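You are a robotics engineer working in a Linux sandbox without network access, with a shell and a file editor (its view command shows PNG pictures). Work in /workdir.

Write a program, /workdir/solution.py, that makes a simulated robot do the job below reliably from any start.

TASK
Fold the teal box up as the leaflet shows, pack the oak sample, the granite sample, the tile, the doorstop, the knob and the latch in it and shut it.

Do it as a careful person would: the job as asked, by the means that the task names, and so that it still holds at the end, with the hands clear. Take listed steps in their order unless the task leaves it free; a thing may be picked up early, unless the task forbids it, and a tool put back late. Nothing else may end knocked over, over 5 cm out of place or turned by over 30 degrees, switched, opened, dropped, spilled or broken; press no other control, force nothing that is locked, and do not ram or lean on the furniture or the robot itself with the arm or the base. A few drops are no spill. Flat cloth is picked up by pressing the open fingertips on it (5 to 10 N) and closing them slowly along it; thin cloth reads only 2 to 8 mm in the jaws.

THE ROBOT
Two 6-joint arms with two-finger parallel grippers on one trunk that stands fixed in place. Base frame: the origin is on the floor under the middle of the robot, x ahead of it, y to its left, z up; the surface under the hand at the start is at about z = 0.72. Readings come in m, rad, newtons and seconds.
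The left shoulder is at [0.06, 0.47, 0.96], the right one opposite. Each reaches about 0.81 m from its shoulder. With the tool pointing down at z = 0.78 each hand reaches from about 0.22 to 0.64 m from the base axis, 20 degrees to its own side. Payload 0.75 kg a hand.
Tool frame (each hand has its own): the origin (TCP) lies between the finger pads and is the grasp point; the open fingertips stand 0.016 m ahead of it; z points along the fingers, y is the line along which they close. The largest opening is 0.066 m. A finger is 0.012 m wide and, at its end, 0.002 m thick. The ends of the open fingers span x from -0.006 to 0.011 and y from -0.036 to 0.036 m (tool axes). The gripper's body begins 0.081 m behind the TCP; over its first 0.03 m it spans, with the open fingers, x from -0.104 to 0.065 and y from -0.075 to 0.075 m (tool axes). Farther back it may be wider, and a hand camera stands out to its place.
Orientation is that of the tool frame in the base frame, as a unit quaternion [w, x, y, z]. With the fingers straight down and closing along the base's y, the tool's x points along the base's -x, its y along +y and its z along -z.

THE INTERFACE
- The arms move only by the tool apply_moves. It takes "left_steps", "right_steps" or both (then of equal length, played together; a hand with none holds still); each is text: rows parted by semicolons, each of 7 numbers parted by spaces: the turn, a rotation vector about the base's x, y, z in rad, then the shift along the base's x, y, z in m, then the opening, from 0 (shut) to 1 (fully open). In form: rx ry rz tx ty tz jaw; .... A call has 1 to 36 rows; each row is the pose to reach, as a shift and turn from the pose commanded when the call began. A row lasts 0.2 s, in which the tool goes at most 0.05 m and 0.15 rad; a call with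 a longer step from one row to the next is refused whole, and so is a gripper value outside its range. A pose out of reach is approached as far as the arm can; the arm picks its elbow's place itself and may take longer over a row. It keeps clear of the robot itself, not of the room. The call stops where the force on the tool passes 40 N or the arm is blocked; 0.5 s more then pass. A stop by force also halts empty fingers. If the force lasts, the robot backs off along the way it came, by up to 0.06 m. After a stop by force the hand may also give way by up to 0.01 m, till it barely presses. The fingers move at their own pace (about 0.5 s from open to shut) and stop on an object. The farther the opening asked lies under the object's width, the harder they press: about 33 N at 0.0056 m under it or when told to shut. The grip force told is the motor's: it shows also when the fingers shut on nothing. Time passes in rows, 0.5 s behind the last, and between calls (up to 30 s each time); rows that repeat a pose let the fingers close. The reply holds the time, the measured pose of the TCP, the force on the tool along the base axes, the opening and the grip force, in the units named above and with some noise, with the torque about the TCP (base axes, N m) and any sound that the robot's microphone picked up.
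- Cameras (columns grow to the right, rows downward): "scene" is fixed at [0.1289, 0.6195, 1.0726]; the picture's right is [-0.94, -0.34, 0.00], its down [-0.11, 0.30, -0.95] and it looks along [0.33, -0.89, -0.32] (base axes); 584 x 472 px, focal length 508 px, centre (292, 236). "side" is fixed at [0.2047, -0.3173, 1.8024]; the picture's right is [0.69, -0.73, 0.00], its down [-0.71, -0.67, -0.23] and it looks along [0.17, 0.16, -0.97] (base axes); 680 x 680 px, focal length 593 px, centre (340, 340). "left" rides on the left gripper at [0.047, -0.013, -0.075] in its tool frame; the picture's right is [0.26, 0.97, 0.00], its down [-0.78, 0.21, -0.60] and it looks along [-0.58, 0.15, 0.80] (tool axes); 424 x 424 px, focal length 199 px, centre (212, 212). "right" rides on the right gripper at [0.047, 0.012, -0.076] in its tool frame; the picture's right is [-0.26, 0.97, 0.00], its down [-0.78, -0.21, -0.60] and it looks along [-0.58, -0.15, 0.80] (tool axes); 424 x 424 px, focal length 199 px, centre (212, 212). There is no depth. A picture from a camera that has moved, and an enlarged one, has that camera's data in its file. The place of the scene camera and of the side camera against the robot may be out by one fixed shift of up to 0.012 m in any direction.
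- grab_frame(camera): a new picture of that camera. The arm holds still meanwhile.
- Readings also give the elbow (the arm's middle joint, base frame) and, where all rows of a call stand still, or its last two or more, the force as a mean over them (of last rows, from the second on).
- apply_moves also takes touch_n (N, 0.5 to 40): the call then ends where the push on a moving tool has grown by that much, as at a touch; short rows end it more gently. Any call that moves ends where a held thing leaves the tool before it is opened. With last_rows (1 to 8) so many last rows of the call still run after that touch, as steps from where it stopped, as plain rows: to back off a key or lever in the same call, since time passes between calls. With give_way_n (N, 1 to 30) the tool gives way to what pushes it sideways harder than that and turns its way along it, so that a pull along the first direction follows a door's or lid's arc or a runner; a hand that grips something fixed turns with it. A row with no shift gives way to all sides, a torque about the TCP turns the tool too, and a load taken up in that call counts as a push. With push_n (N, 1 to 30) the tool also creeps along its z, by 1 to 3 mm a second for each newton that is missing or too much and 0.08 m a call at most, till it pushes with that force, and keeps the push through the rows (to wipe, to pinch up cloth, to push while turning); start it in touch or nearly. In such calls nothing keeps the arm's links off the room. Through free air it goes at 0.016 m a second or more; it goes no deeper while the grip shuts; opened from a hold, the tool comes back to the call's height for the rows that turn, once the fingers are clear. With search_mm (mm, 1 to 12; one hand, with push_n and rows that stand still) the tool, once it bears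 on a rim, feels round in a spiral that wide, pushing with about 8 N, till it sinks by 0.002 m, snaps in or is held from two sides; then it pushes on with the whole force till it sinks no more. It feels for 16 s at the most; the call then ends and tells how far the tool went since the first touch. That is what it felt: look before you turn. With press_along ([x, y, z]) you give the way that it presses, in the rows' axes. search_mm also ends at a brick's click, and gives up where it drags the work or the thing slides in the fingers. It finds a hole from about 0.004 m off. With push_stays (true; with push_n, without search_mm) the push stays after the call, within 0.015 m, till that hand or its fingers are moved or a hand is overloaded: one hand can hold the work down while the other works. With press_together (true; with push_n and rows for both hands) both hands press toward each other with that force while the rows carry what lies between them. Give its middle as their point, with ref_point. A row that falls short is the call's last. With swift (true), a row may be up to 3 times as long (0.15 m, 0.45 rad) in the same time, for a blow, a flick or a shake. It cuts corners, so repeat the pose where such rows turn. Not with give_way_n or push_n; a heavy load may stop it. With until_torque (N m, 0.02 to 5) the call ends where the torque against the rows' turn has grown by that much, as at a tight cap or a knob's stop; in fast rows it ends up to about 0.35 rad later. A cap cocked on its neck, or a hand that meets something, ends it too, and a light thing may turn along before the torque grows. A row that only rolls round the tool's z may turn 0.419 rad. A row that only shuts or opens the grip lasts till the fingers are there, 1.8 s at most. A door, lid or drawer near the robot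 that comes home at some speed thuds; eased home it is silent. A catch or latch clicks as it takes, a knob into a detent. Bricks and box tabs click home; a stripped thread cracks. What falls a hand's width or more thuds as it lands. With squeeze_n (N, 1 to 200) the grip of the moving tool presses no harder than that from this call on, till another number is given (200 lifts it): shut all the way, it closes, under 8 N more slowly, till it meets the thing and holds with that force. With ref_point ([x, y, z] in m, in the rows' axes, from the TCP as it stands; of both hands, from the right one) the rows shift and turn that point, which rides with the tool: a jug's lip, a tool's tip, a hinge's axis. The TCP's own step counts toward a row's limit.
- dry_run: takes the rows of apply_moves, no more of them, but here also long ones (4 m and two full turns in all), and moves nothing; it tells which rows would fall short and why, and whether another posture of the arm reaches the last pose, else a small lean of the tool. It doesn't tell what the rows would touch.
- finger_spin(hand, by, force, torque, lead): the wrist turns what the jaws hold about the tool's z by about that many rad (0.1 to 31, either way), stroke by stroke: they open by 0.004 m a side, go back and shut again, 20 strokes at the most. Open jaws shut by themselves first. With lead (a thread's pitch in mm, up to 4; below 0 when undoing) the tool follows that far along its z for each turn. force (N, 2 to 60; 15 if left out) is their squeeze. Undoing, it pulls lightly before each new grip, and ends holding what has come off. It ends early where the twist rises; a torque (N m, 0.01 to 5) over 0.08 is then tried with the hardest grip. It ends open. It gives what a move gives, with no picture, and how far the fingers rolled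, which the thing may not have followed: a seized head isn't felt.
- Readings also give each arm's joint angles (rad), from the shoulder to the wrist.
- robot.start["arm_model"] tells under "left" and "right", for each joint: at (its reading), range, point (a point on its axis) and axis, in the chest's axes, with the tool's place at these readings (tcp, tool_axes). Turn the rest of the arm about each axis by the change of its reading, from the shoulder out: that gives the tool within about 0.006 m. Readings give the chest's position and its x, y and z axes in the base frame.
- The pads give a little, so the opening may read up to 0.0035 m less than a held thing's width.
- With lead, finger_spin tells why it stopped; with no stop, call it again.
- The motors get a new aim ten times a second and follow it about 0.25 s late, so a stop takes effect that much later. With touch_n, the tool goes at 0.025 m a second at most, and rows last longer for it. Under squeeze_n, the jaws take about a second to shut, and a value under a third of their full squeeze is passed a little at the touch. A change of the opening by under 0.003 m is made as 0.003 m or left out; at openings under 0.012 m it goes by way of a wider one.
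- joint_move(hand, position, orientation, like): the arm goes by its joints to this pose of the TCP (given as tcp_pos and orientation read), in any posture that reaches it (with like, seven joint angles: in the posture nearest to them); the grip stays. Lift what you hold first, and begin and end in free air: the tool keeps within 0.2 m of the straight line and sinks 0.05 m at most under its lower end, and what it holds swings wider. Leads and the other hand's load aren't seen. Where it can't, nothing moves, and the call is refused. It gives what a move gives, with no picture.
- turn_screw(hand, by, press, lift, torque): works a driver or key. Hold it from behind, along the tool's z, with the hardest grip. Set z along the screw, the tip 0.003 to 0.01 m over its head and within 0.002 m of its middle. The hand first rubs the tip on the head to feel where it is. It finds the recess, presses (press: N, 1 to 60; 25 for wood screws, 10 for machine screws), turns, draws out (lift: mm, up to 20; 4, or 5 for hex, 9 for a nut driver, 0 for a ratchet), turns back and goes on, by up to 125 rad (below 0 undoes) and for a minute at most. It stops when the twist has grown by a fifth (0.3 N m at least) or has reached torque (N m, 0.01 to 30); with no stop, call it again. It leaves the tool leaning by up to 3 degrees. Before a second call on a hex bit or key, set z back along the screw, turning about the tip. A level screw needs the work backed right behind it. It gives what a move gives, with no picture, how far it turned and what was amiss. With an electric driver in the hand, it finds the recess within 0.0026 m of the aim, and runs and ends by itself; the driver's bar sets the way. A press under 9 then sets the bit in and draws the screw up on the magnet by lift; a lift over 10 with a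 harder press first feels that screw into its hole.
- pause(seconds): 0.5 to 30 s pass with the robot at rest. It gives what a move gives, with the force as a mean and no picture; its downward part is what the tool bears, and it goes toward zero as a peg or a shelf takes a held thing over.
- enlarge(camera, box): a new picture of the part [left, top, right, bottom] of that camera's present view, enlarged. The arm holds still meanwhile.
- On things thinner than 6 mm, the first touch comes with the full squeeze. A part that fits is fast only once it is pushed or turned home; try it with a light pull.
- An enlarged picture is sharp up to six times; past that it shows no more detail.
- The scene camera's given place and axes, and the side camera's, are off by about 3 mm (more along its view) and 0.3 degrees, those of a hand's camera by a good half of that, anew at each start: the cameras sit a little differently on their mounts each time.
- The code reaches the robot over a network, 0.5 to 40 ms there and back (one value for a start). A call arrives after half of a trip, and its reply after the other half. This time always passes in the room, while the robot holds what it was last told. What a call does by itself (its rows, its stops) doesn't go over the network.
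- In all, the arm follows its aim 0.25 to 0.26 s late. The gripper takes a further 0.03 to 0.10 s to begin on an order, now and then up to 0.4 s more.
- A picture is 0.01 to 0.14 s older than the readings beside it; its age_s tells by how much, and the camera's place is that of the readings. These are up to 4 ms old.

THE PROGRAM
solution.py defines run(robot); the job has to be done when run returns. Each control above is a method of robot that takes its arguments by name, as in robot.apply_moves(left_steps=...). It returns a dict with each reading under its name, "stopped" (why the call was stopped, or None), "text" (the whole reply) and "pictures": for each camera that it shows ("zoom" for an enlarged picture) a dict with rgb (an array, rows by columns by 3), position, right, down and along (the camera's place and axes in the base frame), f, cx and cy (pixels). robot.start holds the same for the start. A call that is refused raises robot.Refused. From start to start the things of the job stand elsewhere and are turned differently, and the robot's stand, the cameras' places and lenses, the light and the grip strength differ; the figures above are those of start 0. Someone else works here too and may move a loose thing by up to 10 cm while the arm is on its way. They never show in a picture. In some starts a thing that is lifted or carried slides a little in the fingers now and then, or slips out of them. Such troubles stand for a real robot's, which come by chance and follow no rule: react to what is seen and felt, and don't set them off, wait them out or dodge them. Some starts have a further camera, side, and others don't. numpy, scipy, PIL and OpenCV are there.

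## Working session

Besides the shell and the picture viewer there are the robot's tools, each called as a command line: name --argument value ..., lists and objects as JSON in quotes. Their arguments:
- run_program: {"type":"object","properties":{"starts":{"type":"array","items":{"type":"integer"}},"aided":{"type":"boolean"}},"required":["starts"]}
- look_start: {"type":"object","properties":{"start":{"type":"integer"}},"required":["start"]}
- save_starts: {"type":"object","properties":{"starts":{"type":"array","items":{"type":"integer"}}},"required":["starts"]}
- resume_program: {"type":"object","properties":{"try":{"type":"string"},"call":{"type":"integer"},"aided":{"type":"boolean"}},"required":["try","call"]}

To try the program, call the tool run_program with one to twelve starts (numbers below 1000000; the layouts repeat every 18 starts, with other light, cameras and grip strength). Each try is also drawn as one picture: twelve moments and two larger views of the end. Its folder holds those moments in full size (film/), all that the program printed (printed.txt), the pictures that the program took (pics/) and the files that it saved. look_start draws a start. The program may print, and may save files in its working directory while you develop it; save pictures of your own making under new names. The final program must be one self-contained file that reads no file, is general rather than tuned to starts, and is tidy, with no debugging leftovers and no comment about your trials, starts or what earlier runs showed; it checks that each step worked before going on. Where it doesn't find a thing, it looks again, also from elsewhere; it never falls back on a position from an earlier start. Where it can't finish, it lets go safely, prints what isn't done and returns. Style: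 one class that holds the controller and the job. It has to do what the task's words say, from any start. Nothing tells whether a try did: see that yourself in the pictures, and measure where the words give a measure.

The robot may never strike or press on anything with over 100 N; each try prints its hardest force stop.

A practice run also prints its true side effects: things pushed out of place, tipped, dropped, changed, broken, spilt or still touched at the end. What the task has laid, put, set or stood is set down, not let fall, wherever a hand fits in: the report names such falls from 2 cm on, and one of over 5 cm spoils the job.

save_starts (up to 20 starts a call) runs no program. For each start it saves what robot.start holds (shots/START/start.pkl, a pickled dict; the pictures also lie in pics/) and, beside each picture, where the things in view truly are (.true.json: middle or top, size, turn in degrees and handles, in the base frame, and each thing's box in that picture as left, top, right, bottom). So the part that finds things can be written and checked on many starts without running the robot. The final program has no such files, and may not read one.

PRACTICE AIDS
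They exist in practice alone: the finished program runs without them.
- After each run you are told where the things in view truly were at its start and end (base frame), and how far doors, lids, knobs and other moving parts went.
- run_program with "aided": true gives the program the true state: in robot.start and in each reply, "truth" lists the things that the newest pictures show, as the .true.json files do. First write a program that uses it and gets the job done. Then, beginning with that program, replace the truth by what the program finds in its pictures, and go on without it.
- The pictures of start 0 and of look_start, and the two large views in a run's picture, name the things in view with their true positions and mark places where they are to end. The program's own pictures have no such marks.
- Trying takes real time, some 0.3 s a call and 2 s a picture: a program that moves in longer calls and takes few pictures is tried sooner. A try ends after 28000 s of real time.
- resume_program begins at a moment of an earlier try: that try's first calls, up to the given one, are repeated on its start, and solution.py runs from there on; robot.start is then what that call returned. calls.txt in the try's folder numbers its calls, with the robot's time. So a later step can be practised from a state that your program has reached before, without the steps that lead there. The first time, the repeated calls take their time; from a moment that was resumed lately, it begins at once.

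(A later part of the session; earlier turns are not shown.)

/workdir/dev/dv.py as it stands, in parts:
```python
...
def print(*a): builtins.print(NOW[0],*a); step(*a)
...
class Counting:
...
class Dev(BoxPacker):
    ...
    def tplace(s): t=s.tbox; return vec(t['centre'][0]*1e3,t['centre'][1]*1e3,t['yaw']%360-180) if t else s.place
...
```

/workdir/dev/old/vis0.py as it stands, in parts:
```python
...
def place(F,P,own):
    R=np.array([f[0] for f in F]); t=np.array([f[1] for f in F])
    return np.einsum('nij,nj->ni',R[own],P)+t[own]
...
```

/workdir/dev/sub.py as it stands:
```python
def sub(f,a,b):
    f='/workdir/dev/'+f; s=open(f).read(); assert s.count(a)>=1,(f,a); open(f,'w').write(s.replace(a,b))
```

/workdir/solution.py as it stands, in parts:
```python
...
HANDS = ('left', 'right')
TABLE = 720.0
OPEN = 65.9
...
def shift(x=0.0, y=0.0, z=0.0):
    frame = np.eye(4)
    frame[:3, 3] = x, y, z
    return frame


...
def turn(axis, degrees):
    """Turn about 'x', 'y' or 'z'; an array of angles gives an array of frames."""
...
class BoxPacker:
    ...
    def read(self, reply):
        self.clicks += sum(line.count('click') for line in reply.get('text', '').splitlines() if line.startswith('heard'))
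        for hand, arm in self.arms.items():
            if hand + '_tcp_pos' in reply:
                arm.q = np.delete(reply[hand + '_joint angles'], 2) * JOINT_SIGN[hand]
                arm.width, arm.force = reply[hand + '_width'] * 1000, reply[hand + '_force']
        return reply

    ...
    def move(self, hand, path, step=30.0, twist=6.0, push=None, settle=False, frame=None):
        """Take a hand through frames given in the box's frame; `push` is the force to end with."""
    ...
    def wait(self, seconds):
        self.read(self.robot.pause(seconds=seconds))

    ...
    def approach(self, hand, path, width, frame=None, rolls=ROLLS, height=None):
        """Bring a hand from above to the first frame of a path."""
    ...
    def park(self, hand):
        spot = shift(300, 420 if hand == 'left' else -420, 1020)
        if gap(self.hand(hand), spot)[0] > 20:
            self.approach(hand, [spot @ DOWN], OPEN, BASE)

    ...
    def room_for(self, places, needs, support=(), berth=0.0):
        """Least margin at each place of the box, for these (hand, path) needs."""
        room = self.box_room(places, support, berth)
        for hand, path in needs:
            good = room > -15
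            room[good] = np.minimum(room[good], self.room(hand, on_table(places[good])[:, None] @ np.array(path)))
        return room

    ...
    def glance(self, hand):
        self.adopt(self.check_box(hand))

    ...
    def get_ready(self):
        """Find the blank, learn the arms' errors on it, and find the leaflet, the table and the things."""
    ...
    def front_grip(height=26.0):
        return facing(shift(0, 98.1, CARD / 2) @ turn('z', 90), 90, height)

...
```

View /tmp/a.png

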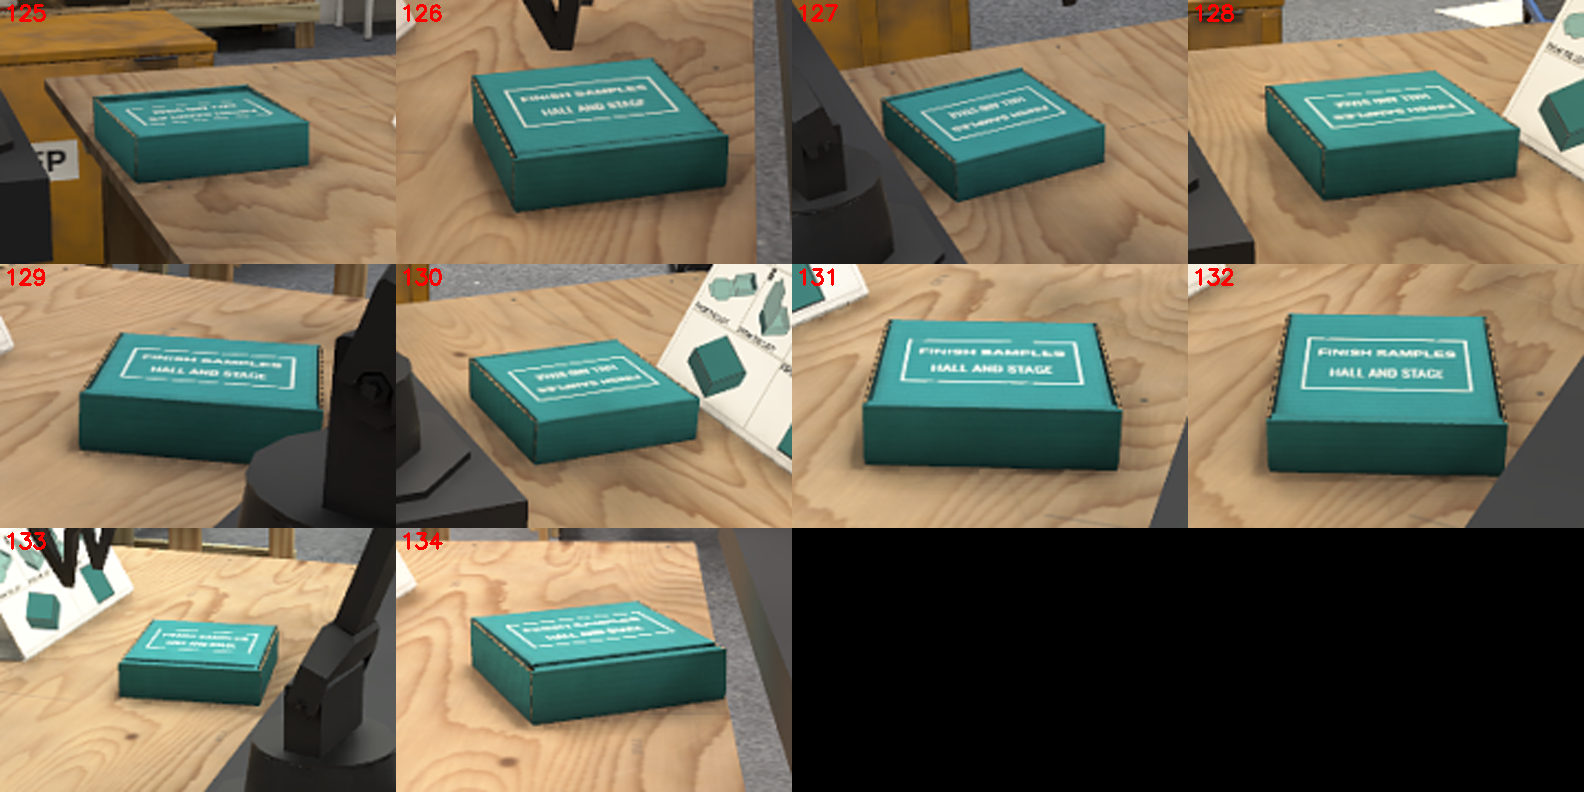

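```bash
cd /workdir/dev && cat c.py
```

```text
class Slip(Exception):
    """A step went otherwise than it should; it can be tried again."""


class OutOfReach(Slip):
    """A hand did not get to where it should."""


class Stuck(Exception):
    """The job cannot go on."""


class BoxPacker:
    """Folds the mailer box, packs it and shuts it, going by what the cameras on the hands see."""

    # ------------------------------------------------------------ driving the arms
    def __init__(self, robot):
        self.robot = robot
        self.arms = {hand: SimpleNamespace(errors=np.zeros(12), offset=np.zeros(6), way=np.zeros(6), trim=np.zeros((2, 6)),
                                           push=np.zeros(3), roll=ROLLS[0], jaw=OPEN) for hand in HANDS}
        self.place = vec(0, 0, 0)
        self.bends = dict.fromkeys(PANELS, 0.0)
        self.leaflet = on_table((NEAREST_LEAFLET, 0, 0)) @ np.diag((1, 9, 1, 1))
        self.table = None
        self.things = {}
        self.packed = {}
        self.tries = collections.Counter()
        self.attempt = 0
        self.clicks = 0
        self.doubts = []
        self.handling = False
        self.read(robot.start)
        for hand in HANDS:
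            self.lose_track(hand)

    @property
    def box(self):
        return on_table(self.place)

    @property
    def locked(self):
        return self.clicks >= 2 and self.bends['front'] > 75

    def height(self, **bends):
        return max(rim_points({**self.bends, **bends})[:, 2].max(), 25)

    def read(self, reply):
        self.clicks += sum(line.count('click') for line in reply.get('text', '').splitlines() if line.startswith('heard'))
        for hand, arm in self.arms.items():
            if hand + '_tcp_pos' in reply:
                arm.q = np.delete(reply[hand + '_joint angles'], 2) * JOINT_SIGN[hand]
                arm.width, arm.force = reply[hand + '_width'] * 1000, reply[hand + '_force']
        return reply

    def hand(self, hand):
        """Where a hand is, in the base frame."""
        return forward(hand, self.arms[hand].q + self.arms[hand].offset)

    def aim(self, hand):
        return forward(hand, self.arms[hand].want + self.arms[hand].offset)

    def lose_track(self, hand):
        """After a stop, an arm's command is only known to lie near its reading."""
        arm = self.arms[hand]
        arm.command, arm.want = forward(hand, arm.q) @ inverse(TIPS), arm.q
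        arm.push, arm.lost = np.zeros(3), True

    def reset(self, hand, q):
        """Go by the joints to a posture, so that the command is known again."""
        arm, tcp = self.arms[hand], forward(hand, q) @ inverse(TIPS)
        before = arm.q
        reply = self.read(self.robot.joint_move(
            hand=hand, position=list(tcp[:3, 3] / 1000), like=list(np.insert(q * JOINT_SIGN[hand], 2, 0)),
            orientation=list(np.roll(Rotation.from_matrix(tcp[:3, :3]).as_quat(), 1))))
        self.lose_track(hand)
        if reply['stopped']:
            raise Slip(reply['stopped'])
        arm.command, arm.way, arm.lost = tcp, np.sign(arm.q - before), False

    def lead(self, hand, q):
        """How far the command has to lead the joints, against their friction and the wanted push."""
        arm, frames, rates = self.arms[hand], chain(hand, q), joint_rates(hand, q)
        points, tips, along = frames[:6, :3, 3], frames[6, :3, 3], frames[6, :3, 2]
        weight = 1.2 * points[2] + 0.9 * (tips - 215 * along) + 1.1 * (tips - 125 * along) - 3.2 * points[1]
        load = -np.cross(rates[1, 3:], weight)[2] / 1040
        rising = vec(2.2, -4.5 * load, 1, 3.5, 3, 3) / 1000 + arm.trim[0]
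        falling = vec(-2.2, -29.5 * load, -13, -2.5, -5, -4) / 1000 + arm.trim[1]
        return (rising * (1 + arm.way) + falling * (1 - arm.way)) / 2 + rates[:, :3] @ arm.push / JOINT_STIFFNESS

    def command(self, hand, q):
        arm = self.arms[hand]
        arm.way = np.clip(arm.way + (q - arm.want) / 0.0007, -1, 1)
        arm.want = q
        return forward(hand, q + self.lead(hand, q)) @ inverse(TIPS)

    def send(self, hand, commands, **options):
        """Play commanded frames of the TCP; tells whether one of them was out of reach."""
        arm, rows, short = self.arms[hand], [], False
        last = arm.command
        for command in commands:
            distance, angle = gap(last, command)
            count = int(max(distance / 48, angle / 8.2)) + 1
            rows += [blend(last, command, (i + 1) / count) for i in range(count)]
            last = command
        for i in range(0, len(rows), 36):
            text = '; '.join(' '.join('%.5f' % value for value in (
                *turn_between(arm.command, row), *(row - arm.command)[:3, 3] / 1000, arm.jaw / OPEN))
                for row in rows[i:i + 36])
            reply = self.read(self.robot.apply_moves(**{hand + '_steps': text}, **options))
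            arm.command = rows[i:i + 36][-1]
            short |= 'out of reach' in reply['text']
            if reply['stopped']:
                for either in HANDS:
                    self.lose_track(either)
                raise Slip(reply['stopped'])
        arm.lost |= short
        return short

    def move(self, hand, path, step=30.0, twist=6.0, push=None, settle=False, frame=None):
        """Take a hand through frames given in the box's frame; `push` is the force to end with."""
        arm = self.arms[hand]
        last, goals = self.aim(hand), []
        for goal in (self.box if frame is None else frame) @ np.reshape(path, (-1, 4, 4)) @ arm.roll:
            distance, angle = gap(last, goal)
            count = int(max(distance / step, angle / twist)) + 1
            goals += [blend(last, goal, (i + 1) / count) for i in range(count)]
            last = goal
        pushes = [arm.push] * len(goals)
        if push is not None:
            push = self.box[:3, :3] @ (vec(0, 0, -push) if np.isscalar(push) else vec(*push))
            goals += goals[-1:] * (3 - len(goals))
            pushes = np.linspace(arm.push, push, len(goals) + 1)[1:]
        commands = []
        for goal, arm.push in zip(goals, pushes):
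            q = follow(hand, goal, arm.want + arm.offset) - arm.offset
            for between in np.linspace(arm.want, q, int(np.abs(q - arm.want).max() / 0.18) + 2)[1:]:
                commands.append(self.command(hand, between))
        if self.send(hand, commands) and gap(self.hand(hand), self.aim(hand))[0] > 10:
            self.lose_track(hand)
            raise OutOfReach('a pose was out of reach')
        if settle:
            self.settle(hand)

    def settle(self, hand):
        """Work off what is left between a free hand and its aim."""
        arm = self.arms[hand]
        for tries in range(3):
            distance, angle = gap(self.hand(hand), self.aim(hand))
            if distance < 1.2 and angle < 0.8 or tries == 2 and distance < 3:
                return
            if distance > 18 or distance > 7 and arm.force @ (self.hand(hand) - self.aim(hand))[:3, 3] > 14 * distance:
                raise Slip('the %s hand met something on its way' % hand)
            error = arm.want - arm.q
            large = np.abs(error) > vec(1, 0.8, 1, 2.5, 2, 4) / 1000
            gain = np.where(error * arm.way > 0, 0.9, 0.5)
            arm.trim[(arm.way < 0) * 1, np.arange(6)] += np.clip(error, -0.008, 0.008) * large * gain
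            arm.trim = np.clip(arm.trim, -0.012, 0.012)
            arm.way = np.where(large, np.sign(error), arm.way)
            self.send(hand, [self.command(hand, arm.want)])

    def press(self, hand, frame, newtons):
        """Press a hand down at a frame, till about this force is felt."""
        push = newtons / 4
        for _ in range(3):
            self.move(hand, frame, push=push)
            missing = newtons - self.arms[hand].force[2]
            if missing < 3:
                return
            push = min(push + 0.8 * missing, 30)

    def jaws(self, hand, width, squeeze=200):
        arm = self.arms[hand]
        arm.jaw = min(width, OPEN)
        self.send(hand, [arm.command], squeeze_n=squeeze)
        return arm.width

    def grip(self, hand, least, most, squeeze=200):
        """Shut the jaws on something that should be this thick."""
        if not least < self.jaws(hand, 0, squeeze) < most:
            raise Slip('the %s hand holds %.1f mm' % (hand, self.arms[hand].width))

    def wait(self, seconds):
        self.read(self.robot.pause(seconds=seconds))

    def glide(self, hand, postures):
        if len(postures):
            self.send(hand, [self.command(hand, q - self.arms[hand].offset) for q in postures])

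    def rise(self, hand, height):
        arm = self.arms[hand]
        arm.push = np.zeros(3)
        self.glide(hand, lift(hand, arm.want + arm.offset, height)[1:])

    def travel(self, hand, goal):
        """By the joints to a posture in the air, in an arc that is high enough to pass the box and the leaflet."""
        arm = self.arms[hand]
        if arm.lost:
            self.lose_track(hand)
            with contextlib.suppress(self.robot.Refused):
                self.reset(hand, arm.q - vec(0, 0.03, 0, 0, 0, 0))
        start = arm.want + arm.offset
        shares = np.linspace(0, 1, int(np.abs(goal - start).max() / 0.13) + 2)
        for arc in (0, 0.08, 0.16, 0.28, 0.4):
            path = start + np.outer(shares, goal - start)
            path[:, 1] -= arc * np.minimum(2 * np.sin(np.pi * shares), 1)
            points = apply(np.array([forward(hand, q) for q in path]), np.r_[HAND_HULL, [(0, 0, 10)]])
            margins = np.minimum(points[..., 2] - TABLE - self.height(), self.clearance(points)).min(1)
            if np.all(margins > np.minimum(np.interp(shares, (0, 1), margins[[0, -1]]) - 4, 25)):
                break
        self.glide(hand, path[1:])
        if arm.lost or np.abs(arm.q - arm.want).max() > 0.4:
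            self.reset(hand, arm.want)

    def choose_posture(self, hand, path, rolls):
        """The roll of the hand and the posture to begin a path in: roomy all along, and near the present one."""
        paths = np.array([path @ roll for roll in rolls])
        rooms, firsts = self.rooms(hand, paths), backward(hand, paths[:, 0])
        if rooms.max() < -8:
            raise Slip('there is no room for the %s hand' % hand)
        scores = np.minimum(rooms, 18) - np.abs(firsts - self.arms[hand].q).sum(-1)
        wrist, roll = np.unravel_index(scores.argmax(), scores.shape)
        return rolls[roll], firsts[wrist, roll]

    def approach(self, hand, path, width, frame=None, rolls=ROLLS, height=None):
        """Bring a hand from above to the first frame of a path."""
        arm, height = self.arms[hand], height or self.height() + 45
        roll, posture = self.choose_posture(hand, (self.box if frame is None else frame) @ np.array(path), rolls)
        self.rise(hand, height)
        arm.roll, arm.jaw = roll, min(width, OPEN)
        descent = lift(hand, posture, height)[::-1]
        self.travel(hand, descent[0])
        self.glide(hand, descent[1:])

    def park(self, hand):
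        spot = shift(300, 420 if hand == 'left' else -420, 1020)
        if gap(self.hand(hand), spot)[0] > 20:
            self.approach(hand, [spot @ DOWN], OPEN, BASE)

    def let_go(self):
        """Loosen both hands from whatever they touch and draw them back; one that holds the box down goes last."""
        for hand, arm in sorted(self.arms.items(), key=lambda item: -item[1].width):
            for _ in range(3):
                try:
                    if self.hand(hand)[2, 3] < TABLE + 260:
                        if arm.jaw < 0.9 * arm.width - 0.7:
                            self.jaws(hand, arm.width + 16)
                        away = shift(z=10) @ self.aim(hand) @ shift(z=-45)
                        if self.room(hand, away[None], ROLLS[:1]) > -5:
                            self.move(hand, away @ arm.roll, push=0, frame=BASE)
                        self.rise(hand, self.height() + 60)
                    break
                except Slip:
                    continue

    # ------------------------------------------------------------ finding room
    def clearance(self, points):
        """Distance of points from the leaflet, which leans back from its foot."""
        ahead, aside, height = np.moveaxis(apply(inverse(self.leaflet), points), -1, 0)
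        return np.maximum(0.8 * (0.73 * height - ahead), np.maximum(np.abs(aside) - 215, height - 270))

    def rooms(self, hand, paths):
        """Least margin of paths (..., n, 4, 4) to the joints' limits, the robot's plate, the leaflet and the table.

        The first axis tells which way the wrist is bent. A nearly straight wrist rolls fast and feels false forces."""
        q = np.unwrap(backward(hand, paths), axis=-2) - self.arms[hand].offset
        joints = np.minimum(q - JOINT_LOW, JOINT_HIGH - q) * vec(100, 250, 80, 150, 100, 150)
        joints[..., 3::2] *= np.minimum(np.abs(q[..., 4:5]), 0.7)
        joints[..., 4] = np.minimum(joints[..., 4], 55 * np.abs(q[..., 4]) + 1)
        swing = np.abs(np.diff(q[..., 3], prepend=q[..., :1, 3])).max(-1)
        points = apply(paths, HAND_HULL)
        around = np.minimum(self.clearance(points), points[..., 2] - TABLE + 5).min((-1, -2))
        rooms = np.minimum(np.minimum(joints.min((-1, -2)), 25 * (2 - swing)), around)
        near = (rooms > -15) & (points[..., 0].min((-1, -2)) < PLATE_FRONT + 45)
        x, _, z = np.moveaxis(apply(forward(hand, q[near]), OPEN_HULL), -1, 0)  # the robot goes by its own readings
        rooms[near] = np.minimum(rooms[near], np.maximum(x - PLATE_FRONT, z - PLATE_TOP).min((-1, -2)) + 4)
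        return rooms

    def room(self, hand, paths, rolls=ROLLS):
        return np.max([self.rooms(hand, paths @ roll) for roll in rolls], (0, 1))

    def in_tray(self, place):
        return np.abs(apply(inverse(self.box), vec(*place[:2], TABLE))[:2]).max() < 96

    def gaps_to(self, places, points):
        """How far the low parts of the box, at these places, stay from points of the table (last axis)."""
        rim = rim_points(self.bends)
        local = apply(inverse(on_table(places)), np.insert(points, 2, TABLE, 1))[..., :2]
        apart = cKDTree(rim[rim[:, 2] < 35, :2]).query(local, distance_upper_bound=220)[0]
        return np.where(np.abs(local).max(-1) < 100, 0, apart)

    def box_room(self, places, support=(), berth=0.0):
        """Least margin of the box at these places to what is around it, beyond a berth for the things.

        The floor and the panels named need the table under them."""
        frames = on_table(places)
        points = apply(frames, rim_points(self.bends))
        room = np.minimum(self.clearance(points), np.where(points[..., 2] > TABLE + 30, points[..., 0] - PLATE_FRONT, 99)).min(-1)
        for name, place in self.things.items():
            if not self.in_tray(place):
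                room = np.minimum(room, self.gaps_to(places, place[None, :2])[:, 0] - KINDS[name].radius - berth)
        corners = np.concatenate([PANELS[name].outline for name in ('floor', *support)])
        return np.minimum(room, within(self.table, apply(frames, np.insert(corners, 2, 0, 1))).min(-1) + 15)

    def room_for(self, places, needs, support=(), berth=0.0):
        """Least margin at each place of the box, for these (hand, path) needs."""
        room = self.box_room(places, support, berth)
        for hand, path in needs:
            good = room > -15
            room[good] = np.minimum(room[good], self.room(hand, on_table(places[good])[:, None] @ np.array(path)))
        return room

    def handles(self):
        """Grips on the side walls to slide the box by: the wall, the hand's angle, and the place along the wall.

        The hand leans outward, so that it leaves a wall at the outer end of its play, clear of the lid's wings."""
        raised = self.bends['back'] + self.bends['lid']
        sides = sorted((side for side in SIDES if self.bends[side] > RAISED), key=lambda side: self.bends[side] < 60)
        keys = [(side, np.clip(self.bends[side], 65, 82), ahead * PANELS[side].hinge[1, 1])
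                for side in sides for ahead in (0, -45, 45) if raised < 78 + ahead / 2]
        return {key: facing(PANELS[key[0]].hinge, key[1], HANDLE, key[2]) for key in keys}

    @contextlib.contextmanager
    def holding_side(self, key, onward):
        """The right hand has a side wall by one of its handles meanwhile."""
        side, angle, along = key
        handle = self.handles()[key]
        self.watch()
        self.take_flap(side, angle, 49, HANDLE, onward, along)
        yield
        self.jaws('right', 22)
        self.move('right', handle @ shift(z=-50))
        self.survey({side: max(self.bends[side], 32)})

    def routes(self, place):
        """Ways for the box to a place: straight, or with one part of the change made first or last."""
        for first in ((0.5, 0.5, 0.5), (1, 0, 0), (0, 1, 0), (1, 1, 0), (0, 0, 1), (1, 0, 1), (0, 1, 1)):
            corners = (self.place, self.place + (place - self.place) * first, place)
            yield np.concatenate([np.linspace(a, b, int(np.abs((b - a) * (1, 1, 3)).max() / 20) + 2)
                                  for a, b in zip(corners, corners[1:])])

    def plan_slide(self, needs, support, handles, berth=0.0):
        """The route and the handle that give these needs the most room; no route if the box stands well enough."""
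        plan = SimpleNamespace(route=None, room=self.room_for(self.place[None], needs, support, berth)[0])
        if plan.room > 8.5 or not handles:
            return plan
        places = grid_of(range(270, 561, 10), range(-680, 61, 20), range(-56, 57, 8))
        rooms = np.concatenate([self.room_for(part, needs, support, berth) for part in np.array_split(places, 8)])
        scores = np.minimum(rooms, 28) - np.linalg.norm((places - self.place) * (1, 1, 3), axis=1) / 80
        best = plan.room + (5 if plan.room > 0 else 3)
        for i in np.argsort(-scores)[:60]:
            for route in self.routes(places[i]):
                if scores[i] <= best:
                    return plan
                passing = self.box_room(route, (), berth)
                score = scores[i] + 3 * min(passing.min() - min(passing[0], 6) + 1, 0)
                for key, handle in handles.items() if score > best else ():
                    path = on_table(route) @ handle
                    path = np.r_[path[:1] @ shift(z=-50), path, path[-1:] @ shift(z=-50)]
                    room = self.room('right', path)
                    carried = min(score, 3 * room)
                    if carried > best and room > -4:
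                        best, plan = carried, SimpleNamespace(route=route, room=rooms[i] + carried - scores[i], key=key,
                                                              handle=handle, path=inverse(self.box) @ path[1:-1])
        return plan

    def slide(self, plan):
        """Slide the box along a route, by the handle that the right hand holds."""
        route = plan.route + np.linspace(self.place - plan.route[0], 0, len(plan.route))
        frames = on_table(route) @ plan.handle
        step, twist = (10, 3) if self.packed else (21, 7)
        try:
            self.move('right', shift(z=1) @ frames, step=step, twist=twist, frame=BASE)
            self.place = route[-1]
        except OutOfReach:
            self.place = route[max(np.argmin([gap(frame, self.hand('right'))[0] for frame in frames]) - 1, 0)]
        self.move('right', plan.handle)

    def make_room(self, needs, support=(), clearing=True, berth=0.0):
        """Slide the box to where the hands can do what comes next; things that lie in its way are set aside."""
        for _ in range(2):
            plan = self.plan_slide(needs, support, self.handles(), berth)
            if plan.room < 6 and self.things and clearing:
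                free = self.plan_slide(needs, support, self.handles(), berth=-np.inf)
                if free.route is not None and free.room > plan.room + 4:
                    self.clear_way(free.route)
                    plan = self.plan_slide(needs, support, self.handles())
            if plan.route is None:
                return
            with self.holding_side(plan.key, plan.path):
                self.slide(plan)
            if self.room_for(self.place[None], needs, support)[0] > 1:
                return
```

```bash
cd /workdir/dev && sed -n '/def curl_rim/,$p' j.py; cat dv.py; cat mk; grep -h "roll_in\|lock_front\|swing_lid\|press_lid" ../runs/08[4-9]*/steps.txt ../runs/09*/steps.txt | sed 's/^\([0-9]* [a-z_]*\).*|/\1 |/' | cut -c1-150
```

```text
    def curl_rim(self):
        """Bend the crease at the front wall's top, while the wall is kept low."""
        self.make_room([('right', self.curl_path())])
        path = self.take_hold(self.curl_path, 26)
        front = self.bends['front']
        self.check_box('right')
        self.grip('right', 1.5, 9)
        self.move('right', path[2:], push=5)
        self.wait(10)
        self.move('right', [self.rim_grip(front - 3, angle) for angle in sweep(141 - front, 50)], push=0)
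        self.jaws('right', 24)
        self.move('right', self.rim_grip(front - 3, 50, 85))

    @staticmethod
    def astride(y, z, lean, width):
        """The fingers stand astride the front wall, the outer one's tip at y and z."""
        return facing(shift(0, y, z) @ turn('z', 90), 90 - lean, 0, off=-width / 2)

    def roll_in(self):
        """The right hand holds the floor down; the left one stands the front wall up and rolls its top over the ears."""
        tips = shift(0, -42, CARD) @ turn('x', 28) @ DOWN
        hold = [shift(z=60) @ tips, tips]
        path = [self.astride(*key[:4]) for key in ROLLING]
        self.make_room([('left', path), ('right', hold)])
        self.hold_down('right', hold)
        self.approach('left', path, 50)
        self.glance('left')
        for frame, (*_, width, push) in zip(path[1:], ROLLING[1:]):
            self.arms['left'].jaw = width
            if not self.rub('left', frame, push) or frame is path[-3]:
                self.press('right', tips, 20 if width > 30 else 11)  # toward the end the wall levers the floor up
        self.seat_tabs('left')
        self.move('right', hold[0], push=0)

    def seat_tabs(self, hand):
        """Squeeze the front wall's layers together, so that the tabs get over their slots, and stroke them down."""
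        for _ in range(3):
            width = self.jaws(hand, 0)
            if width < 9.6:
                break
            self.jaws(hand, width + 5)  # rocking the fingers lifts the tabs, which scrape on the floor
            self.rub(hand, self.astride(103.5, 15, -6, width + 4), 0)
            self.jaws(hand, 0)
            self.rub(hand, self.astride(103, 17, 5, (width + 9) / 2), 0)
        for height in (12, 7):
            self.jaws(hand, 0)
            self.jaws(hand, 0, squeeze=6)
            self.rub(hand, self.astride(103, height, 0, 9), 8)
            if self.clicks >= 2:
                break
        self.rub(hand, self.astride(103, 12, 0, 9), 0)
        self.jaws(hand, 24, squeeze=6)
        self.move(hand, self.astride(110, 90, 0, 24))

    def rub(self, hand, frame, push):
        """Move with the card between the fingers; the robot stops short of the end if the card gives way."""
        try:
            self.move(hand, frame, step=10, twist=4, push=push)
        except Slip as trouble:
            if 'left the tool' not in str(trouble):
                raise
            arm = self.arms[hand]
            arm.way = vec(0, -1, -1, 0, 0, 0)  # such a stop leaves the arm hanging below its command
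            arm.command = self.command(hand, arm.q)
            return False
        return True

    @staticmethod
    def front_grip(height=26.0):
        return facing(shift(0, 98.1, CARD / 2) @ turn('z', 90), 90, height)

    def lock_front(self):
        """Press on the front wall's top, so that its tabs click into their slots; if they don't, seat them anew."""
        press = [self.front_grip(height) @ turn('z', 90) for height in (75, 51)]
        pinch = [self.front_grip(80), self.front_grip(18)]
        hand = max(HANDS, key=lambda hand: self.room_for(self.place[None], [(hand, press), (hand, pinch)])[0])
        self.make_room([(hand, press), (hand, pinch)])
        self.park(HANDS[hand == 'left'])
        self.approach(hand, press, OPEN)
        self.glance(hand)
        self.move(hand, shift(z=8) @ press[1], settle=True)
        self.press(hand, press[1], 25)
        self.move(hand, press[0], push=0)
        if not self.locked:
            self.take_hold(lambda: pinch, 46, hand=hand)
            self.seat_tabs(hand)

    def start_back(self):
        path = self.tipping('back', self.front_grip(), 75)
        self.make_room([('right', path)], ('back',))
        self.take_hold(lambda: path, 30)
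        self.grip('right', 5, 11)
        self.tip_tray(path, 5, 5, 30)


import pickle,base64,zlib,time,traceback,builtins
np.set_printoptions(precision=1, suppress=True, linewidth=200)
TN={'front wall':'front','wall top':'rim','inner wall':'inner','back wall':'back','lid':'lid','lid flap':'tuck'}
for a_,m_ in(('left','+'),('right','-')): TN.update({a_+' side':'side'+m_,a_+' front ear':'front ear'+m_,a_+' back ear':'back ear'+m_,a_+' lid wing':'wing'+m_})
def short(n): return n.replace('front e','fe').replace('back e','be').replace('ar','').replace('side','s').replace('wing','w')
def S(a,k=0): return ' '.join(('%.'+str(k)+'f')%x for x in np.ravel(a)).replace('-0 ','0 ')
FULL=open('full.txt','w')
def log(*a): builtins.print(*a,file=FULL,flush=True)
STEPS=open('steps.txt','w')
def step(*a): builtins.print(*a,file=STEPS,flush=True); log(*a)
def print(*a): builtins.print(NOW[0],*a); step(*a)
NOW=[0]; import random; DICE=random.SystemRandom()
class Counting:
    def __init__(s,r,n): s.r=r; s.n=n; s.start=r.start; s.Refused=r.Refused
    def __getattr__(s,k):
        def f(**kw):
            out=getattr(s.r,k)(**kw); s.n+=1; return out
        return f
class Dev(BoxPacker):
    tb=None; rec=[]; stop_at=None; line=''; armed=False
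    def read(s,r):
        super().read(r)
        if s.tb is None: s.tb={}; s.shown={}; s.tbox=None; s.tt={}
        for t in r.get('truth',[]) or []:
            t['t']=r.get('t')
            if 'now' in t: s.tb[TN[t['name'][9:]]]=t['now']
            elif t['name']=='teal box': s.tbox=t
            elif t['name'] in KINDS: s.tt[t['name']]=t
        for l in r.get('text','').split('\n'):
            if l.startswith('heard'): log('   !',l[:100]); s.line+=' <'+l[7:30]+'>'
        if r.get('stopped'): log('   STOP',r['stopped'])
        if 'out of reach' in r.get('text',''): log('   REACH',[l[:200] for l in r['text'].split('\n') if 'reach' in l],{h:S(a.q,2)+' want '+S(getattr(a,'want',0),2) for h,a in s.arms.items()})
        s.t=r.get('t',0); s.F={h:r.get(h+'_force',(0,0,0)) for h in HANDS}
        return r
    def tplace(s): t=s.tbox; return vec(t['centre'][0]*1e3,t['centre'][1]*1e3,t['yaw']%360-180) if t else s.place
    def tthing(s,n): t=s.tt[n]; return vec(t['centre'][0]*1e3,t['centre'][1]*1e3,t.get('yaw',0))
    def changed(s):
        ch={short(n):v for n,v in s.tb.items() if abs(v-s.shown.get(n,0))>1.5}; s.shown.update({n:v for n,v in s.tb.items() if short(n) in ch})
        out=' '.join('%s %.0f'%x for x in ch.items())
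        for n in s.packed:
            if n in s.tt and s.tt[n].get('t')==s.tbox.get('t'):
                p=apply(inverse(on_table(s.tplace())),vec(*s.tthing(n)[:2],0))[:2]
                if np.linalg.norm(p-s.shown.get(n,0))>3: s.shown[n]=p; out+=' %s(%s)'%(n[:4],S(p))
        return out
    def wrong(s,k=4): return ' '.join('%s %.0f/%.0f'%(short(n),s.bends[n],v) for n,v in s.tb.items() if abs(v-s.bends[n])>k)
    def note(s,text,hand):
        a=s.arms[hand]; B=inverse(s.box); e=(B@s.hand(hand)-B@s.aim(hand))[:3,3]; d=B[:3,:3]@np.r_[(s.tplace()-s.place)[:2],0]
        log(f"    {s.robot.n} {hand[0]} {text} w{a.width:.1f} e[{S(e)}] F[{S(B[:3,:3]@s.F[hand])}] box[{S([d[0],d[1],s.tplace()[2]-s.place[2],s.tbox['tilt'] if s.tbox else 0])}]",s.changed())
    def move(s,hand,*a,**k):
        try: super().move(hand,*a,**k)
        finally: s.note('move',hand)
        if 'FAULTS' in STOP and s.armed and DICE.random()<0.02:
            s.armed=False; f=[x for x in traceback.extract_stack() if x.name not in('move','perform','work','run','<module>')][-3:]
            raise Slip('TEST FAULT %d '%s.robot.n+' '.join('%s:%d'%(x.name,x.lineno) for x in f))
    def jaws(s,hand,width,*a,**k):
        if k.get('squeeze',99)<7: w=super().jaws(hand,width,*a,**k); s.note('jaws %d soft'%width,hand); return w
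        w=super().jaws(hand,width,*a,**k); s.note('jaws %d'%width,hand)
        if width==0: s.line+=' w%.1f'%w
        return w
    def let_go(s): s.armed=False; super().let_go()
    def rim_grip(s,front,rim,out=1.3): return BoxPacker.rim_grip(front,rim,out+float((STOP+' OUT=0').split('OUT=')[1].split()[0]))
    def wait(s,t): super().wait(t); s.note('wait','right')
    def view(s,hand,part=None):
        v=super().view(hand,part); s.rec.append(dict(n=s.robot.n,hand=hand,q=v.q,zoom=part is not None,state=s.state(),tb=dict(s.tb),tplace=s.tplace(),tt={n:s.tthing(n) for n in s.tt},by=traceback.extract_stack()[-2].name)); return v
    def glance(s,hand):
        p=s.place.copy()
        try: super().glance(hand)
        finally: log('   %d glance by[%s] err[%s]'%(s.robot.n,S(s.place-p,1),S(s.place-s.tplace(),1)),s.wrong(2.5))
    def spot(s,hand,name):
        p=s.things[name].copy(); r=super().spot(hand,name)
        e=r-s.tthing(name) if name in s.tt else r*0; e[2]=(e[2]+90)%180-90
        log('   %d spot %s by[%s] err[%s]'%(s.robot.n,name,S(r-p,1),S(e,1))); s.line+=' %s:%s[%s]'%(name[:4],hand[0],S(e[:2 if KINDS[name].round else 3])); return r
    def survey(s,expected=None):
        p=s.place.copy(); MATCH.clear(); s.rec.append(dict(survey=expected,state=s.state()))
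        try: super().survey(expected)
        finally:
            e=s.place-s.tplace(); log('   %d survey at[%s] by[%s] err[%s] agree[%s]'%(s.robot.n,S(s.place),S(s.place-p),S(e,1),S(MATCH,2)),s.wrong(2.5))
            if np.abs(e).max()>3 or s.wrong(7) or len(MATCH)>2: s.line+=' (%d err[%s] %s a[%s])'%(s.robot.n,S(e),s.wrong(7),S(MATCH,2))
    def place_from(s,hand):
        p=super().place_from(hand); log('   place_from',S(p-s.place,1),S(p-s.tplace(),1)); return p
    def slide(s,p):
        super().slide(p); s.line+=' >[%s]'%S(s.place)
    def look_for_things(s,*a):
        try: return super().look_for_things(*a)
        finally:
            out=[]
            for n,p in s.thing_places().items():
                e=p-s.tthing(n) if n in s.tt else p*0; e[2]=(e[2]+90)%180-90; out.append('%s[%s]'%(n[:4],S(e[:2 if KINDS[n].round else 3])))
            s.line+=' things '+' '.join(out)
    def get_ready(s):
        if STATE:
            s.__dict__.update(pickle.loads(zlib.decompress(base64.b64decode(STATE)))); s.robot.n=s.calls; s.rec=[]
            if 'MID' in STOP:
                s.tb=None; s.read(s.robot.start); s.read(s.robot.grab_frame(camera='scene')); s.place=s.tplace()
                for n in s.things:
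                    if n in s.tt: s.things[n]=s.tthing(n)
                for h in HANDS: s.lose_track(h); s.arms[h].jaw=0 if s.arms[h].width<10 else s.arms[h].width
                s.let_go(); s.survey({'side-':82,'front ear-':89,'back ear-':89}); print('mid',s.place,s.wrong(0))
            if 'FRESH' in STOP:
                s.tb=None; s.read(s.robot.start)
                for h in HANDS: s.lose_track(h); s.arms[h].jaw=s.arms[h].width
                s.survey({n:s.bends[n] for n in WINGS+('tuck','back','lid')}); print('fresh',s.place,s.wrong(0))
            return
        super().get_ready()
        step(s.robot.n,'ready [%s] err[%s] leaflet[%s]'%(S(s.place),S(s.place-s.tplace(),1),S(s.leaflet[:2,3])),s.line)
    def perform(s,action,args,bends):
        s.calls=NOW[0]=s.robot.n; s.line=''; before=dict(s.tb or s.bends); est=dict(s.bends)
        keep={k:v for k,v in s.__dict__.items() if k not in('robot','rec')}
        open('state_%d.txt'%s.calls,'wb').write(base64.b64encode(zlib.compress(pickle.dumps(keep))))
        name=action.__name__+' '+','.join(map(short,args))
        if action.__name__ in STOP: raise SystemExit
        log('==',s.calls,name); s.armed=True
        try: super().perform(action,args,bends)
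        finally:
            now=s.tb or s.bends
            step(s.calls,name+s.line,'|',' '.join('%s %.0f'%(short(n),v) for n,v in now.items() if abs(v-before.get(n,0))>3))
MATCH=[]; match0=match
def match(*a):
    r=match0(*a); MATCH.append(r.agreement); return r
def run(robot):
    b=Dev(Counting(robot,0)); b.stop_at=STOP
    try: b.work()
    except SystemExit: pass
    finally:
        pickle.dump(dict(rec=b.rec,fingers={h:getattr(a,'fingers',None) for h,a in b.arms.items()}),open('log.pkl','wb'))
        print('END calls',b.robot.n,'t %.0f cpu %.0f'%(b.t,time.process_time()),{n[:4]:S(apply(inverse(on_table(b.tplace())),vec(*b.tthing(n)[:2],b.tt[n]['centre'][2]*1e3))) for n in b.tt if n in b.packed},' '.join('%s %.0f'%(short(n),b.tb.get(n,0)) for n in('front','back','lid','tuck','wing+','wing-')))
#!/bin/bash
# mk final | mk dev [stop-steps] [run-number call]
cd /workdir/dev; CORE="g.py v.py w.py i.py c.py l.py j.py p.py s.py"
if [ "$1" = final ]; then cat $CORE r.py > ../solution.py
else cat $CORE dv.py > ../solution.py; echo "STOP='$2'" >> ../solution.py
  if [ -n "$3" ]; then echo "STATE='$(cat $(ls -d ../runs/$3* | head -1)/state_$4.txt)'" >> ../solution.py; else echo "STATE=None" >> ../solution.py; fi
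fi
python3 -m py_compile ../solution.py
330 roll_in | front 90 rim 81 inner 98 s+ 89 s- 89
659 swing_lid | back 82 lid 97 tuck 52 w+ 101 w- 83
388 roll_in | front 90 rim 81 inner 98 s+ 89 s- 89
685 swing_lid | back 83 lid 97 tuck 52 w+ 101
357 roll_in | front 90 rim 81 inner 98 s+ 89 s- 89
691 swing_lid | back 80 lid 98 tuck 48 w+ 102 w- 83
304 roll_in | s+ 89 front 90 rim 81 inner 98 s- 89
645 swing_lid | back 87 lid 92 tuck 88
335 roll_in | s- 89 fe- 90 front 90 rim 81 inner 98 s+ 89
762 swing_lid | back 88 lid 93 tuck 87
324 roll_in | front 90 rim 81 inner 98 s- 89 s+ 89
613 swing_lid | back 89 lid 92 tuck 88
329 roll_in | rim 81 front 90 inner 98 s- 89 s+ 89
682 swing_lid | back 88 lid 92 tuck 88
373 roll_in | fe- 90 s- 89 front 90 rim 81 inner 98 s+ 89
664 swing_lid | back 88 lid 92 tuck 87
341 roll_in | front 90 s+ 89 rim 78 s- 89 inner 101
394 lock_front | rim 88 inner 91
684 swing_lid | back 89 lid 93 tuck 87
374 roll_in | front 90 rim 81 inner 98 s- 89 s+ 89
661 swing_lid | back 90 lid 92 tuck 88
333 roll_in | s+ 89 front 90 rim 80 inner 99 s- 89
654 swing_lid | back 88 be- 90 lid 92 tuck 87
387 roll_in | fe- 94 front 48 fe+ 92 s+ 83
430 roll_in | fe- 90 s- 89 front 90 rim 80 inner 99 s+ 89
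833 swing_lid | back 87 lid 92 tuck 88
434 roll_in | s+ 89 front 90 inner 98 rim 81 s- 89
736 swing_lid | back 87 lid 92 tuck 88
311 roll_in | inner 71 rim 34 front 52 fe- 88
417 roll_in | inner 56 rim 23
471 roll_in | fe+ 94 fe- 92
523 roll_in | inner 71 rim 28 fe+ 88 fe- 88
572 roll_in | rim 34
610 roll_in | be- 2 inner 77
671 lock_front | be- 10 inner 70 s- 66 fe- 94
372 roll_in | fe- 90 s- 89 front 90 rim 81 inner 98 s+ 89
372 roll_in | fe- 90 s- 89 front 90 rim 81 inner 98 s+ 89
388 roll_in | front 90 s- 89 rim 81 inner 98 s+ 89
749 swing_lid | back 88 be- 92 lid 91 tuck 88
389 roll_in | fe- 90 front 90 rim 82 s- 89 inner 97 s+ 89
382 roll_in | front 90 rim 80 inner 98 s- 89 s+ 89
679 swing_lid | back 89 lid 92 tuck 88
roll in did not work: TEST FAULT 365 _run_code:88 roll_in:1600 hold_down:1398
344 roll_in | 
370 roll_in | s- 89 fe- 90 front 90 inner 99 rim 80 s+ 89
712 swing_lid | back 88 lid 92 tuck 88
371 roll_in | 
389 roll_in | front 52 rim 62 inner 48
roll in did not work: TEST FAULT 448 roll_in:1600 hold_down:1399 press:976
440 roll_in | 
453 roll_in | front 90 rim 80 inner 99 s+ 89 s- 89
727 swing_lid | back 89 lid 93 tuck 87
```

```bash
cd /workdir/dev && ./mk dev "" 093_start120 491 && cat > x_rim.py <<'E'

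def run(robot):
    s=Dev(Counting(robot,0)); s.get_ready()
    press = [s.front_grip(height) @ turn('z', 90) for height in (75, 51)]
    print({h:s.room_for(s.place[None], [(h, press)])[0] for h in HANDS})
    hand='left'
    s.park('right'); s.approach(hand, press, OPEN); s.glance(hand)
    def show(t):
        s.read(s.robot.grab_frame(camera='scene')); print(t,'F',S(s.arms[hand].force),'z %.1f'%(s.hand(hand)[2,3]-TABLE),{k:s.tb[k] for k in('rim','inner','front')},S(s.tplace(),1))
    show('before')
    for n in (6,10,14,18,22,26):
        s.move(hand, shift(z=8) @ press[1], settle=True)
        s.press(hand, press[1], n); show('press %d'%n)
        s.move(hand, press[0], push=0); show('off')
    s.wait(30); show('later')
E
cat x_rim.py >> ../solution.py
```

```text
(no output)
```

resume_program --try "093_start120" --call 491 --aided true

```text
start 120: the program ran to its end; ended at 929 s after 56 calls; force stops 1, the hardest at 44 N; side effects: none; picture: runs/095_start120/film.png
truly, at the start (base frame, m): teal box middle [0.439, -0.276, 0.721], turned 171.0 degrees; oak sample middle [0.517, -0.016, 0.729], turned 8.0 degrees; teal box inside top [0.439, -0.278, 0.723], turned 171.0 degrees; granite sample middle [0.381, 0.088, 0.729], turned 100.0 degrees; tile middle [0.59, 0.135, 0.729], turned 67.0 degrees; doorstop middle [0.272, 0.023, 0.731], turned -35.0 degrees; knob middle [0.4, 0.258, 0.731], turned 57.0 degrees; latch middle [0.299, 0.174, 0.73], turned 3.0 degrees; teal box right front ear middle [0.341, -0.131, 0.721], turned to -0.0 degrees (shut 90.0, open 0.0); teal box front wall middle [0.46, -0.151, 0.721], turned to -0.0 degrees (shut 90.0, open 0.0); teal box wall top middle [0.464, -0.124, 0.721], turned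 to -0.0 degrees (shut 90.0, open 0.0); teal box right side middle [0.32, -0.257, 0.721], turned to 0.0 degrees (shut 90.0, open 0.0); teal box inner wall middle [0.469, -0.097, 0.721], turned to 0.0 degrees (shut 90.0, open 0.0); teal box left front ear middle [0.579, -0.17, 0.721], turned to -0.0 degrees (shut 90.0, open 0.0); teal box left side middle [0.559, -0.296, 0.721], turned to 0.0 degrees (shut 90.0, open 0.0); teal box right back ear middle [0.3, -0.381, 0.721], turned to 0.0 degrees (shut 90.0, open 0.0)
truly, at the end (base frame, m): teal box middle [0.345, -0.078, 0.722], turned -179.0 degrees; oak sample middle [0.517, -0.016, 0.729], turned 8.0 degrees; teal box inside top [0.345, -0.08, 0.723], turned -179.0 degrees; granite sample middle [0.394, 0.155, 0.729], turned 179.0 degrees; tile middle [0.59, 0.135, 0.729], turned 67.0 degrees; doorstop middle [0.474, 0.155, 0.731], turned -35.0 degrees; knob middle [0.4, 0.258, 0.731], turned 57.0 degrees; latch middle [0.299, 0.174, 0.73], turned 3.0 degrees; teal box wall top middle [0.344, 0.021, 0.77], turned to 91.5 degrees (shut 90.0, open 0.0); teal box inner wall middle [0.344, 0.017, 0.746], turned to 87.6 degrees (shut 90.0, open 0.0); teal box front wall middle [0.344, 0.024, 0.746], turned to 89.4 degrees (shut 90.0, open 0.0); teal box left front ear middle [0.411, 0.022, 0.746], turned to 89.6 degrees (shut 90.0, open 0.0); teal box right front ear middle [0.276, 0.02, 0.746], turned to 89.6 degrees (shut 90.0, open 0.0); teal box left side middle [0.442, -0.076, 0.746], turned to 89.5 degrees (shut 90.0, open 0.0); teal box right side middle [0.249, -0.079, 0.746], turned to 89.5 degrees (shut 90.0, open 0.0); teal box left back ear middle [0.416, -0.175, 0.746], turned to 89.4 degrees (shut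 90.0, open 0.0)
truly, parts that move: teal box right front ear turns from 90 (shut) to 0 (open) degrees: -0 at the start, -9.6 to 158.1 on the way, 89.6 at the end; teal box front wall turns from 90 (shut) to 0 (open) degrees: -0 at the start, -3 to 90.6 on the way, 89.4 at the end; teal box wall top turns from 90 (shut) to 0 (open) degrees: -0 at the start, -0.1 to 108.5 on the way, 91.5 at the end; teal box right side turns from 90 (shut) to 0 (open) degrees: 0 at the start, -0.5 to 139.8 on the way, 89.5 at the end; teal box inner wall turns from 90 (shut) to 0 (open) degrees: 0 at the start, 0 to 108.9 on the way, 87.6 at the end; teal box left front ear turns from 90 (shut) to 0 (open) degrees: -0 at the start, -6.8 to 157.5 on the way, 89.6 at the end; teal box left side turns from 90 (shut) to 0 (open) degrees: 0 at the start, 0 to 139.2 on the way, 89.5 at the end; teal box right back ear turns from 90 (shut) to 0 (open) degrees: 0 at the start, -8.3 to 158.3 on the way, 90.1 at the end
0 {'left': np.float64(34.90659993332003), 'right': np.float64(34.90659993332003)}
0 before F 0 -1 2 z 75.9 {'rim': 81.8, 'inner': 97.2, 'front': 89.5} 349.0 -88.0 0.0
0 press 6 F 0 1 10 z 57.2 {'rim': 86.4, 'inner': 92.7, 'front': 90.5} 349.0 -89.0 0.0
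0 off F -1 0 -3 z 80.8 {'rim': 86.9, 'inner': 92.2, 'front': 89.4} 349.0 -89.0 0.0
0 press 10 F -1 3 17 z 55.5 {'rim': 89.0, 'inner': 90.2, 'front': 90.6} 350.0 -89.0 0.0
0 off F 0 0 -3 z 83.5 {'rim': 89.0, 'inner': 90.1, 'front': 89.4} 350.0 -89.0 0.0
0 press 14 F -1 3 16 z 55.8 {'rim': 90.7, 'inner': 88.4, 'front': 89.8} 350.0 -89.0 0.0
0 off F 2 -4 -2 z 82.6 {'rim': 90.7, 'inner': 88.4, 'front': 89.4} 349.0 -88.0 0.0
0 press 18 F -5 8 17 z 55.6 {'rim': 90.7, 'inner': 88.4, 'front': 90.5} 350.0 -88.0 0.0
0 off F 0 0 -4 z 79.3 {'rim': 90.8, 'inner': 88.4, 'front': 89.4} 349.0 -87.0 0.0
0 press 22 F 2 -3 20 z 55.9 {'rim': 91.5, 'inner': 87.7, 'front': 89.4} 349.0 -87.0 0.0
0 off F 1 -1 -3 z 79.3 {'rim': 91.5, 'inner': 87.7, 'front': 89.4} 348.0 -83.0 0.0
0 press 26 F -1 3 23 z 56.7 {'rim': 91.5, 'inner': 87.7, 'front': 90.5} 348.0 -83.0 0.0
0 off F 0 -2 -3 z 77.5 {'rim': 91.5, 'inner': 87.6, 'front': 89.4} 345.0 -78.0 1.0
0 later F 1 -1 -1 z 86.6 {'rim': 91.5, 'inner': 87.6, 'front': 89.4} 345.0 -78.0 1.0
```

```bash
cd /workdir/dev && python3 - <<'E'
from sub import sub
sub('j.py','''        """Press on the front wall's top, so that its tabs click into their slots; if they don't, seat them anew."""''','''        """Press the front wall's top down square and its tabs home; if they haven't clicked by then, seat them anew."""''')
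sub('j.py','''        self.press(hand, press[1], 25)
        self.move(hand, press[0], push=0)
''','''        self.press(hand, press[1], 12 if self.locked else 25)
        self.squared = self.locked
        self.move(hand, press[0], push=0)
''')
sub('c.py','''        self.clicks = 0
''','''        self.clicks = 0
        self.squared = False
''')
sub('s.py','''        if not self.locked:
            return self.lock_front''','''        if not self.locked or not self.squared and self.tries['lock front', (), 0] < 3:
            return self.lock_front''')
E
cat show.py; head -c 600 ../runs/094_start132/calls.txt; ls ../runs/094_start132/pics | head -5;  for s in 132 133 134; do echo == $s; grep -n "squeeze_n=\(25\|10\)\|squeeze_n.: \(25\|10\)" ../runs/094_start$s/calls.txt | cut -c1-60 | head -20; done
```

```text
"""show.py run call [call..]: the views with the state that was believed just after"""
exec(open('/workdir/dev/o.py').read())
R=glob.glob('/workdir/runs/%s*'%sys.argv[1])[0]; L=pickle.load(open(R+'/log.pkl','rb')); rec=[r for r in L['rec'] if 'n' in r]
pics=sorted(f for f in glob.glob(R+'/pics/*.png') if '/000_' not in f)
def getview(n):
    i=[r['n'] for r in rec].index(n); r=rec[i]; v=make_view(loadpic(pics[i+len(pics)-len(rec)]),r['hand'],r['q']); set_camera(v,r['state'][ERRORS[r['hand']]]); return v,r
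def true_state(r):
    s=r['state'].copy(); s[PLACE]=r['tplace']; s[BENDS]=[r['tb'].get(n,0) for n in NAMES]; return s
if __name__=='__main__' and len(sys.argv)>2:
    ims=[]
    for a in sys.argv[2:]:
        v,r=getview(int(a.rstrip('t'))); s=true_state(r) if a[-1]=='t' else r['state']
        ims.append(draw(v,s,1.4*424/v.image.shape[0],a+' %s %.2f %d'%(r['by'],*agreement([v],state_frames(s)))))
    grid(ims,3,'/tmp/a.png')
1 0.8 s joint_move
2 2.7 s apply_moves
3 3.5 s joint_move
4 4.9 s apply_moves
5 4.9 s grab_frame
6 8.5 s apply_moves
7 8.6 s grab_frame
8 11.8 s apply_moves
9 11.8 s grab_frame
10 15.9 s apply_moves
11 16.0 s grab_frame
12 20.6 s apply_moves
13 20.7 s grab_frame
14 28.5 s apply_moves
15 33.0 s apply_moves
16 33.0 s grab_frame
17 36.5 s apply_moves
18 36.5 s grab_frame
19 39.7 s apply_moves
20 44.5 s apply_moves
21 44.6 s grab_frame
22 47.9 s apply_moves
23 48.0 s grab_frame
24 53.7 s apply_moves
25 53.7 s grab_frame
26 61.5 s apply_moves
27 61.5 s grab_frame
28 66.5 s apply_moves
29 66.5 s gra000_left.json
000_left.png
000_right.json
000_right.png
000_scene.json
== 132
== 133
== 134
```

```bash
cd /workdir/dev && ./dry && ./mk dev
```

```text
(no output)
```

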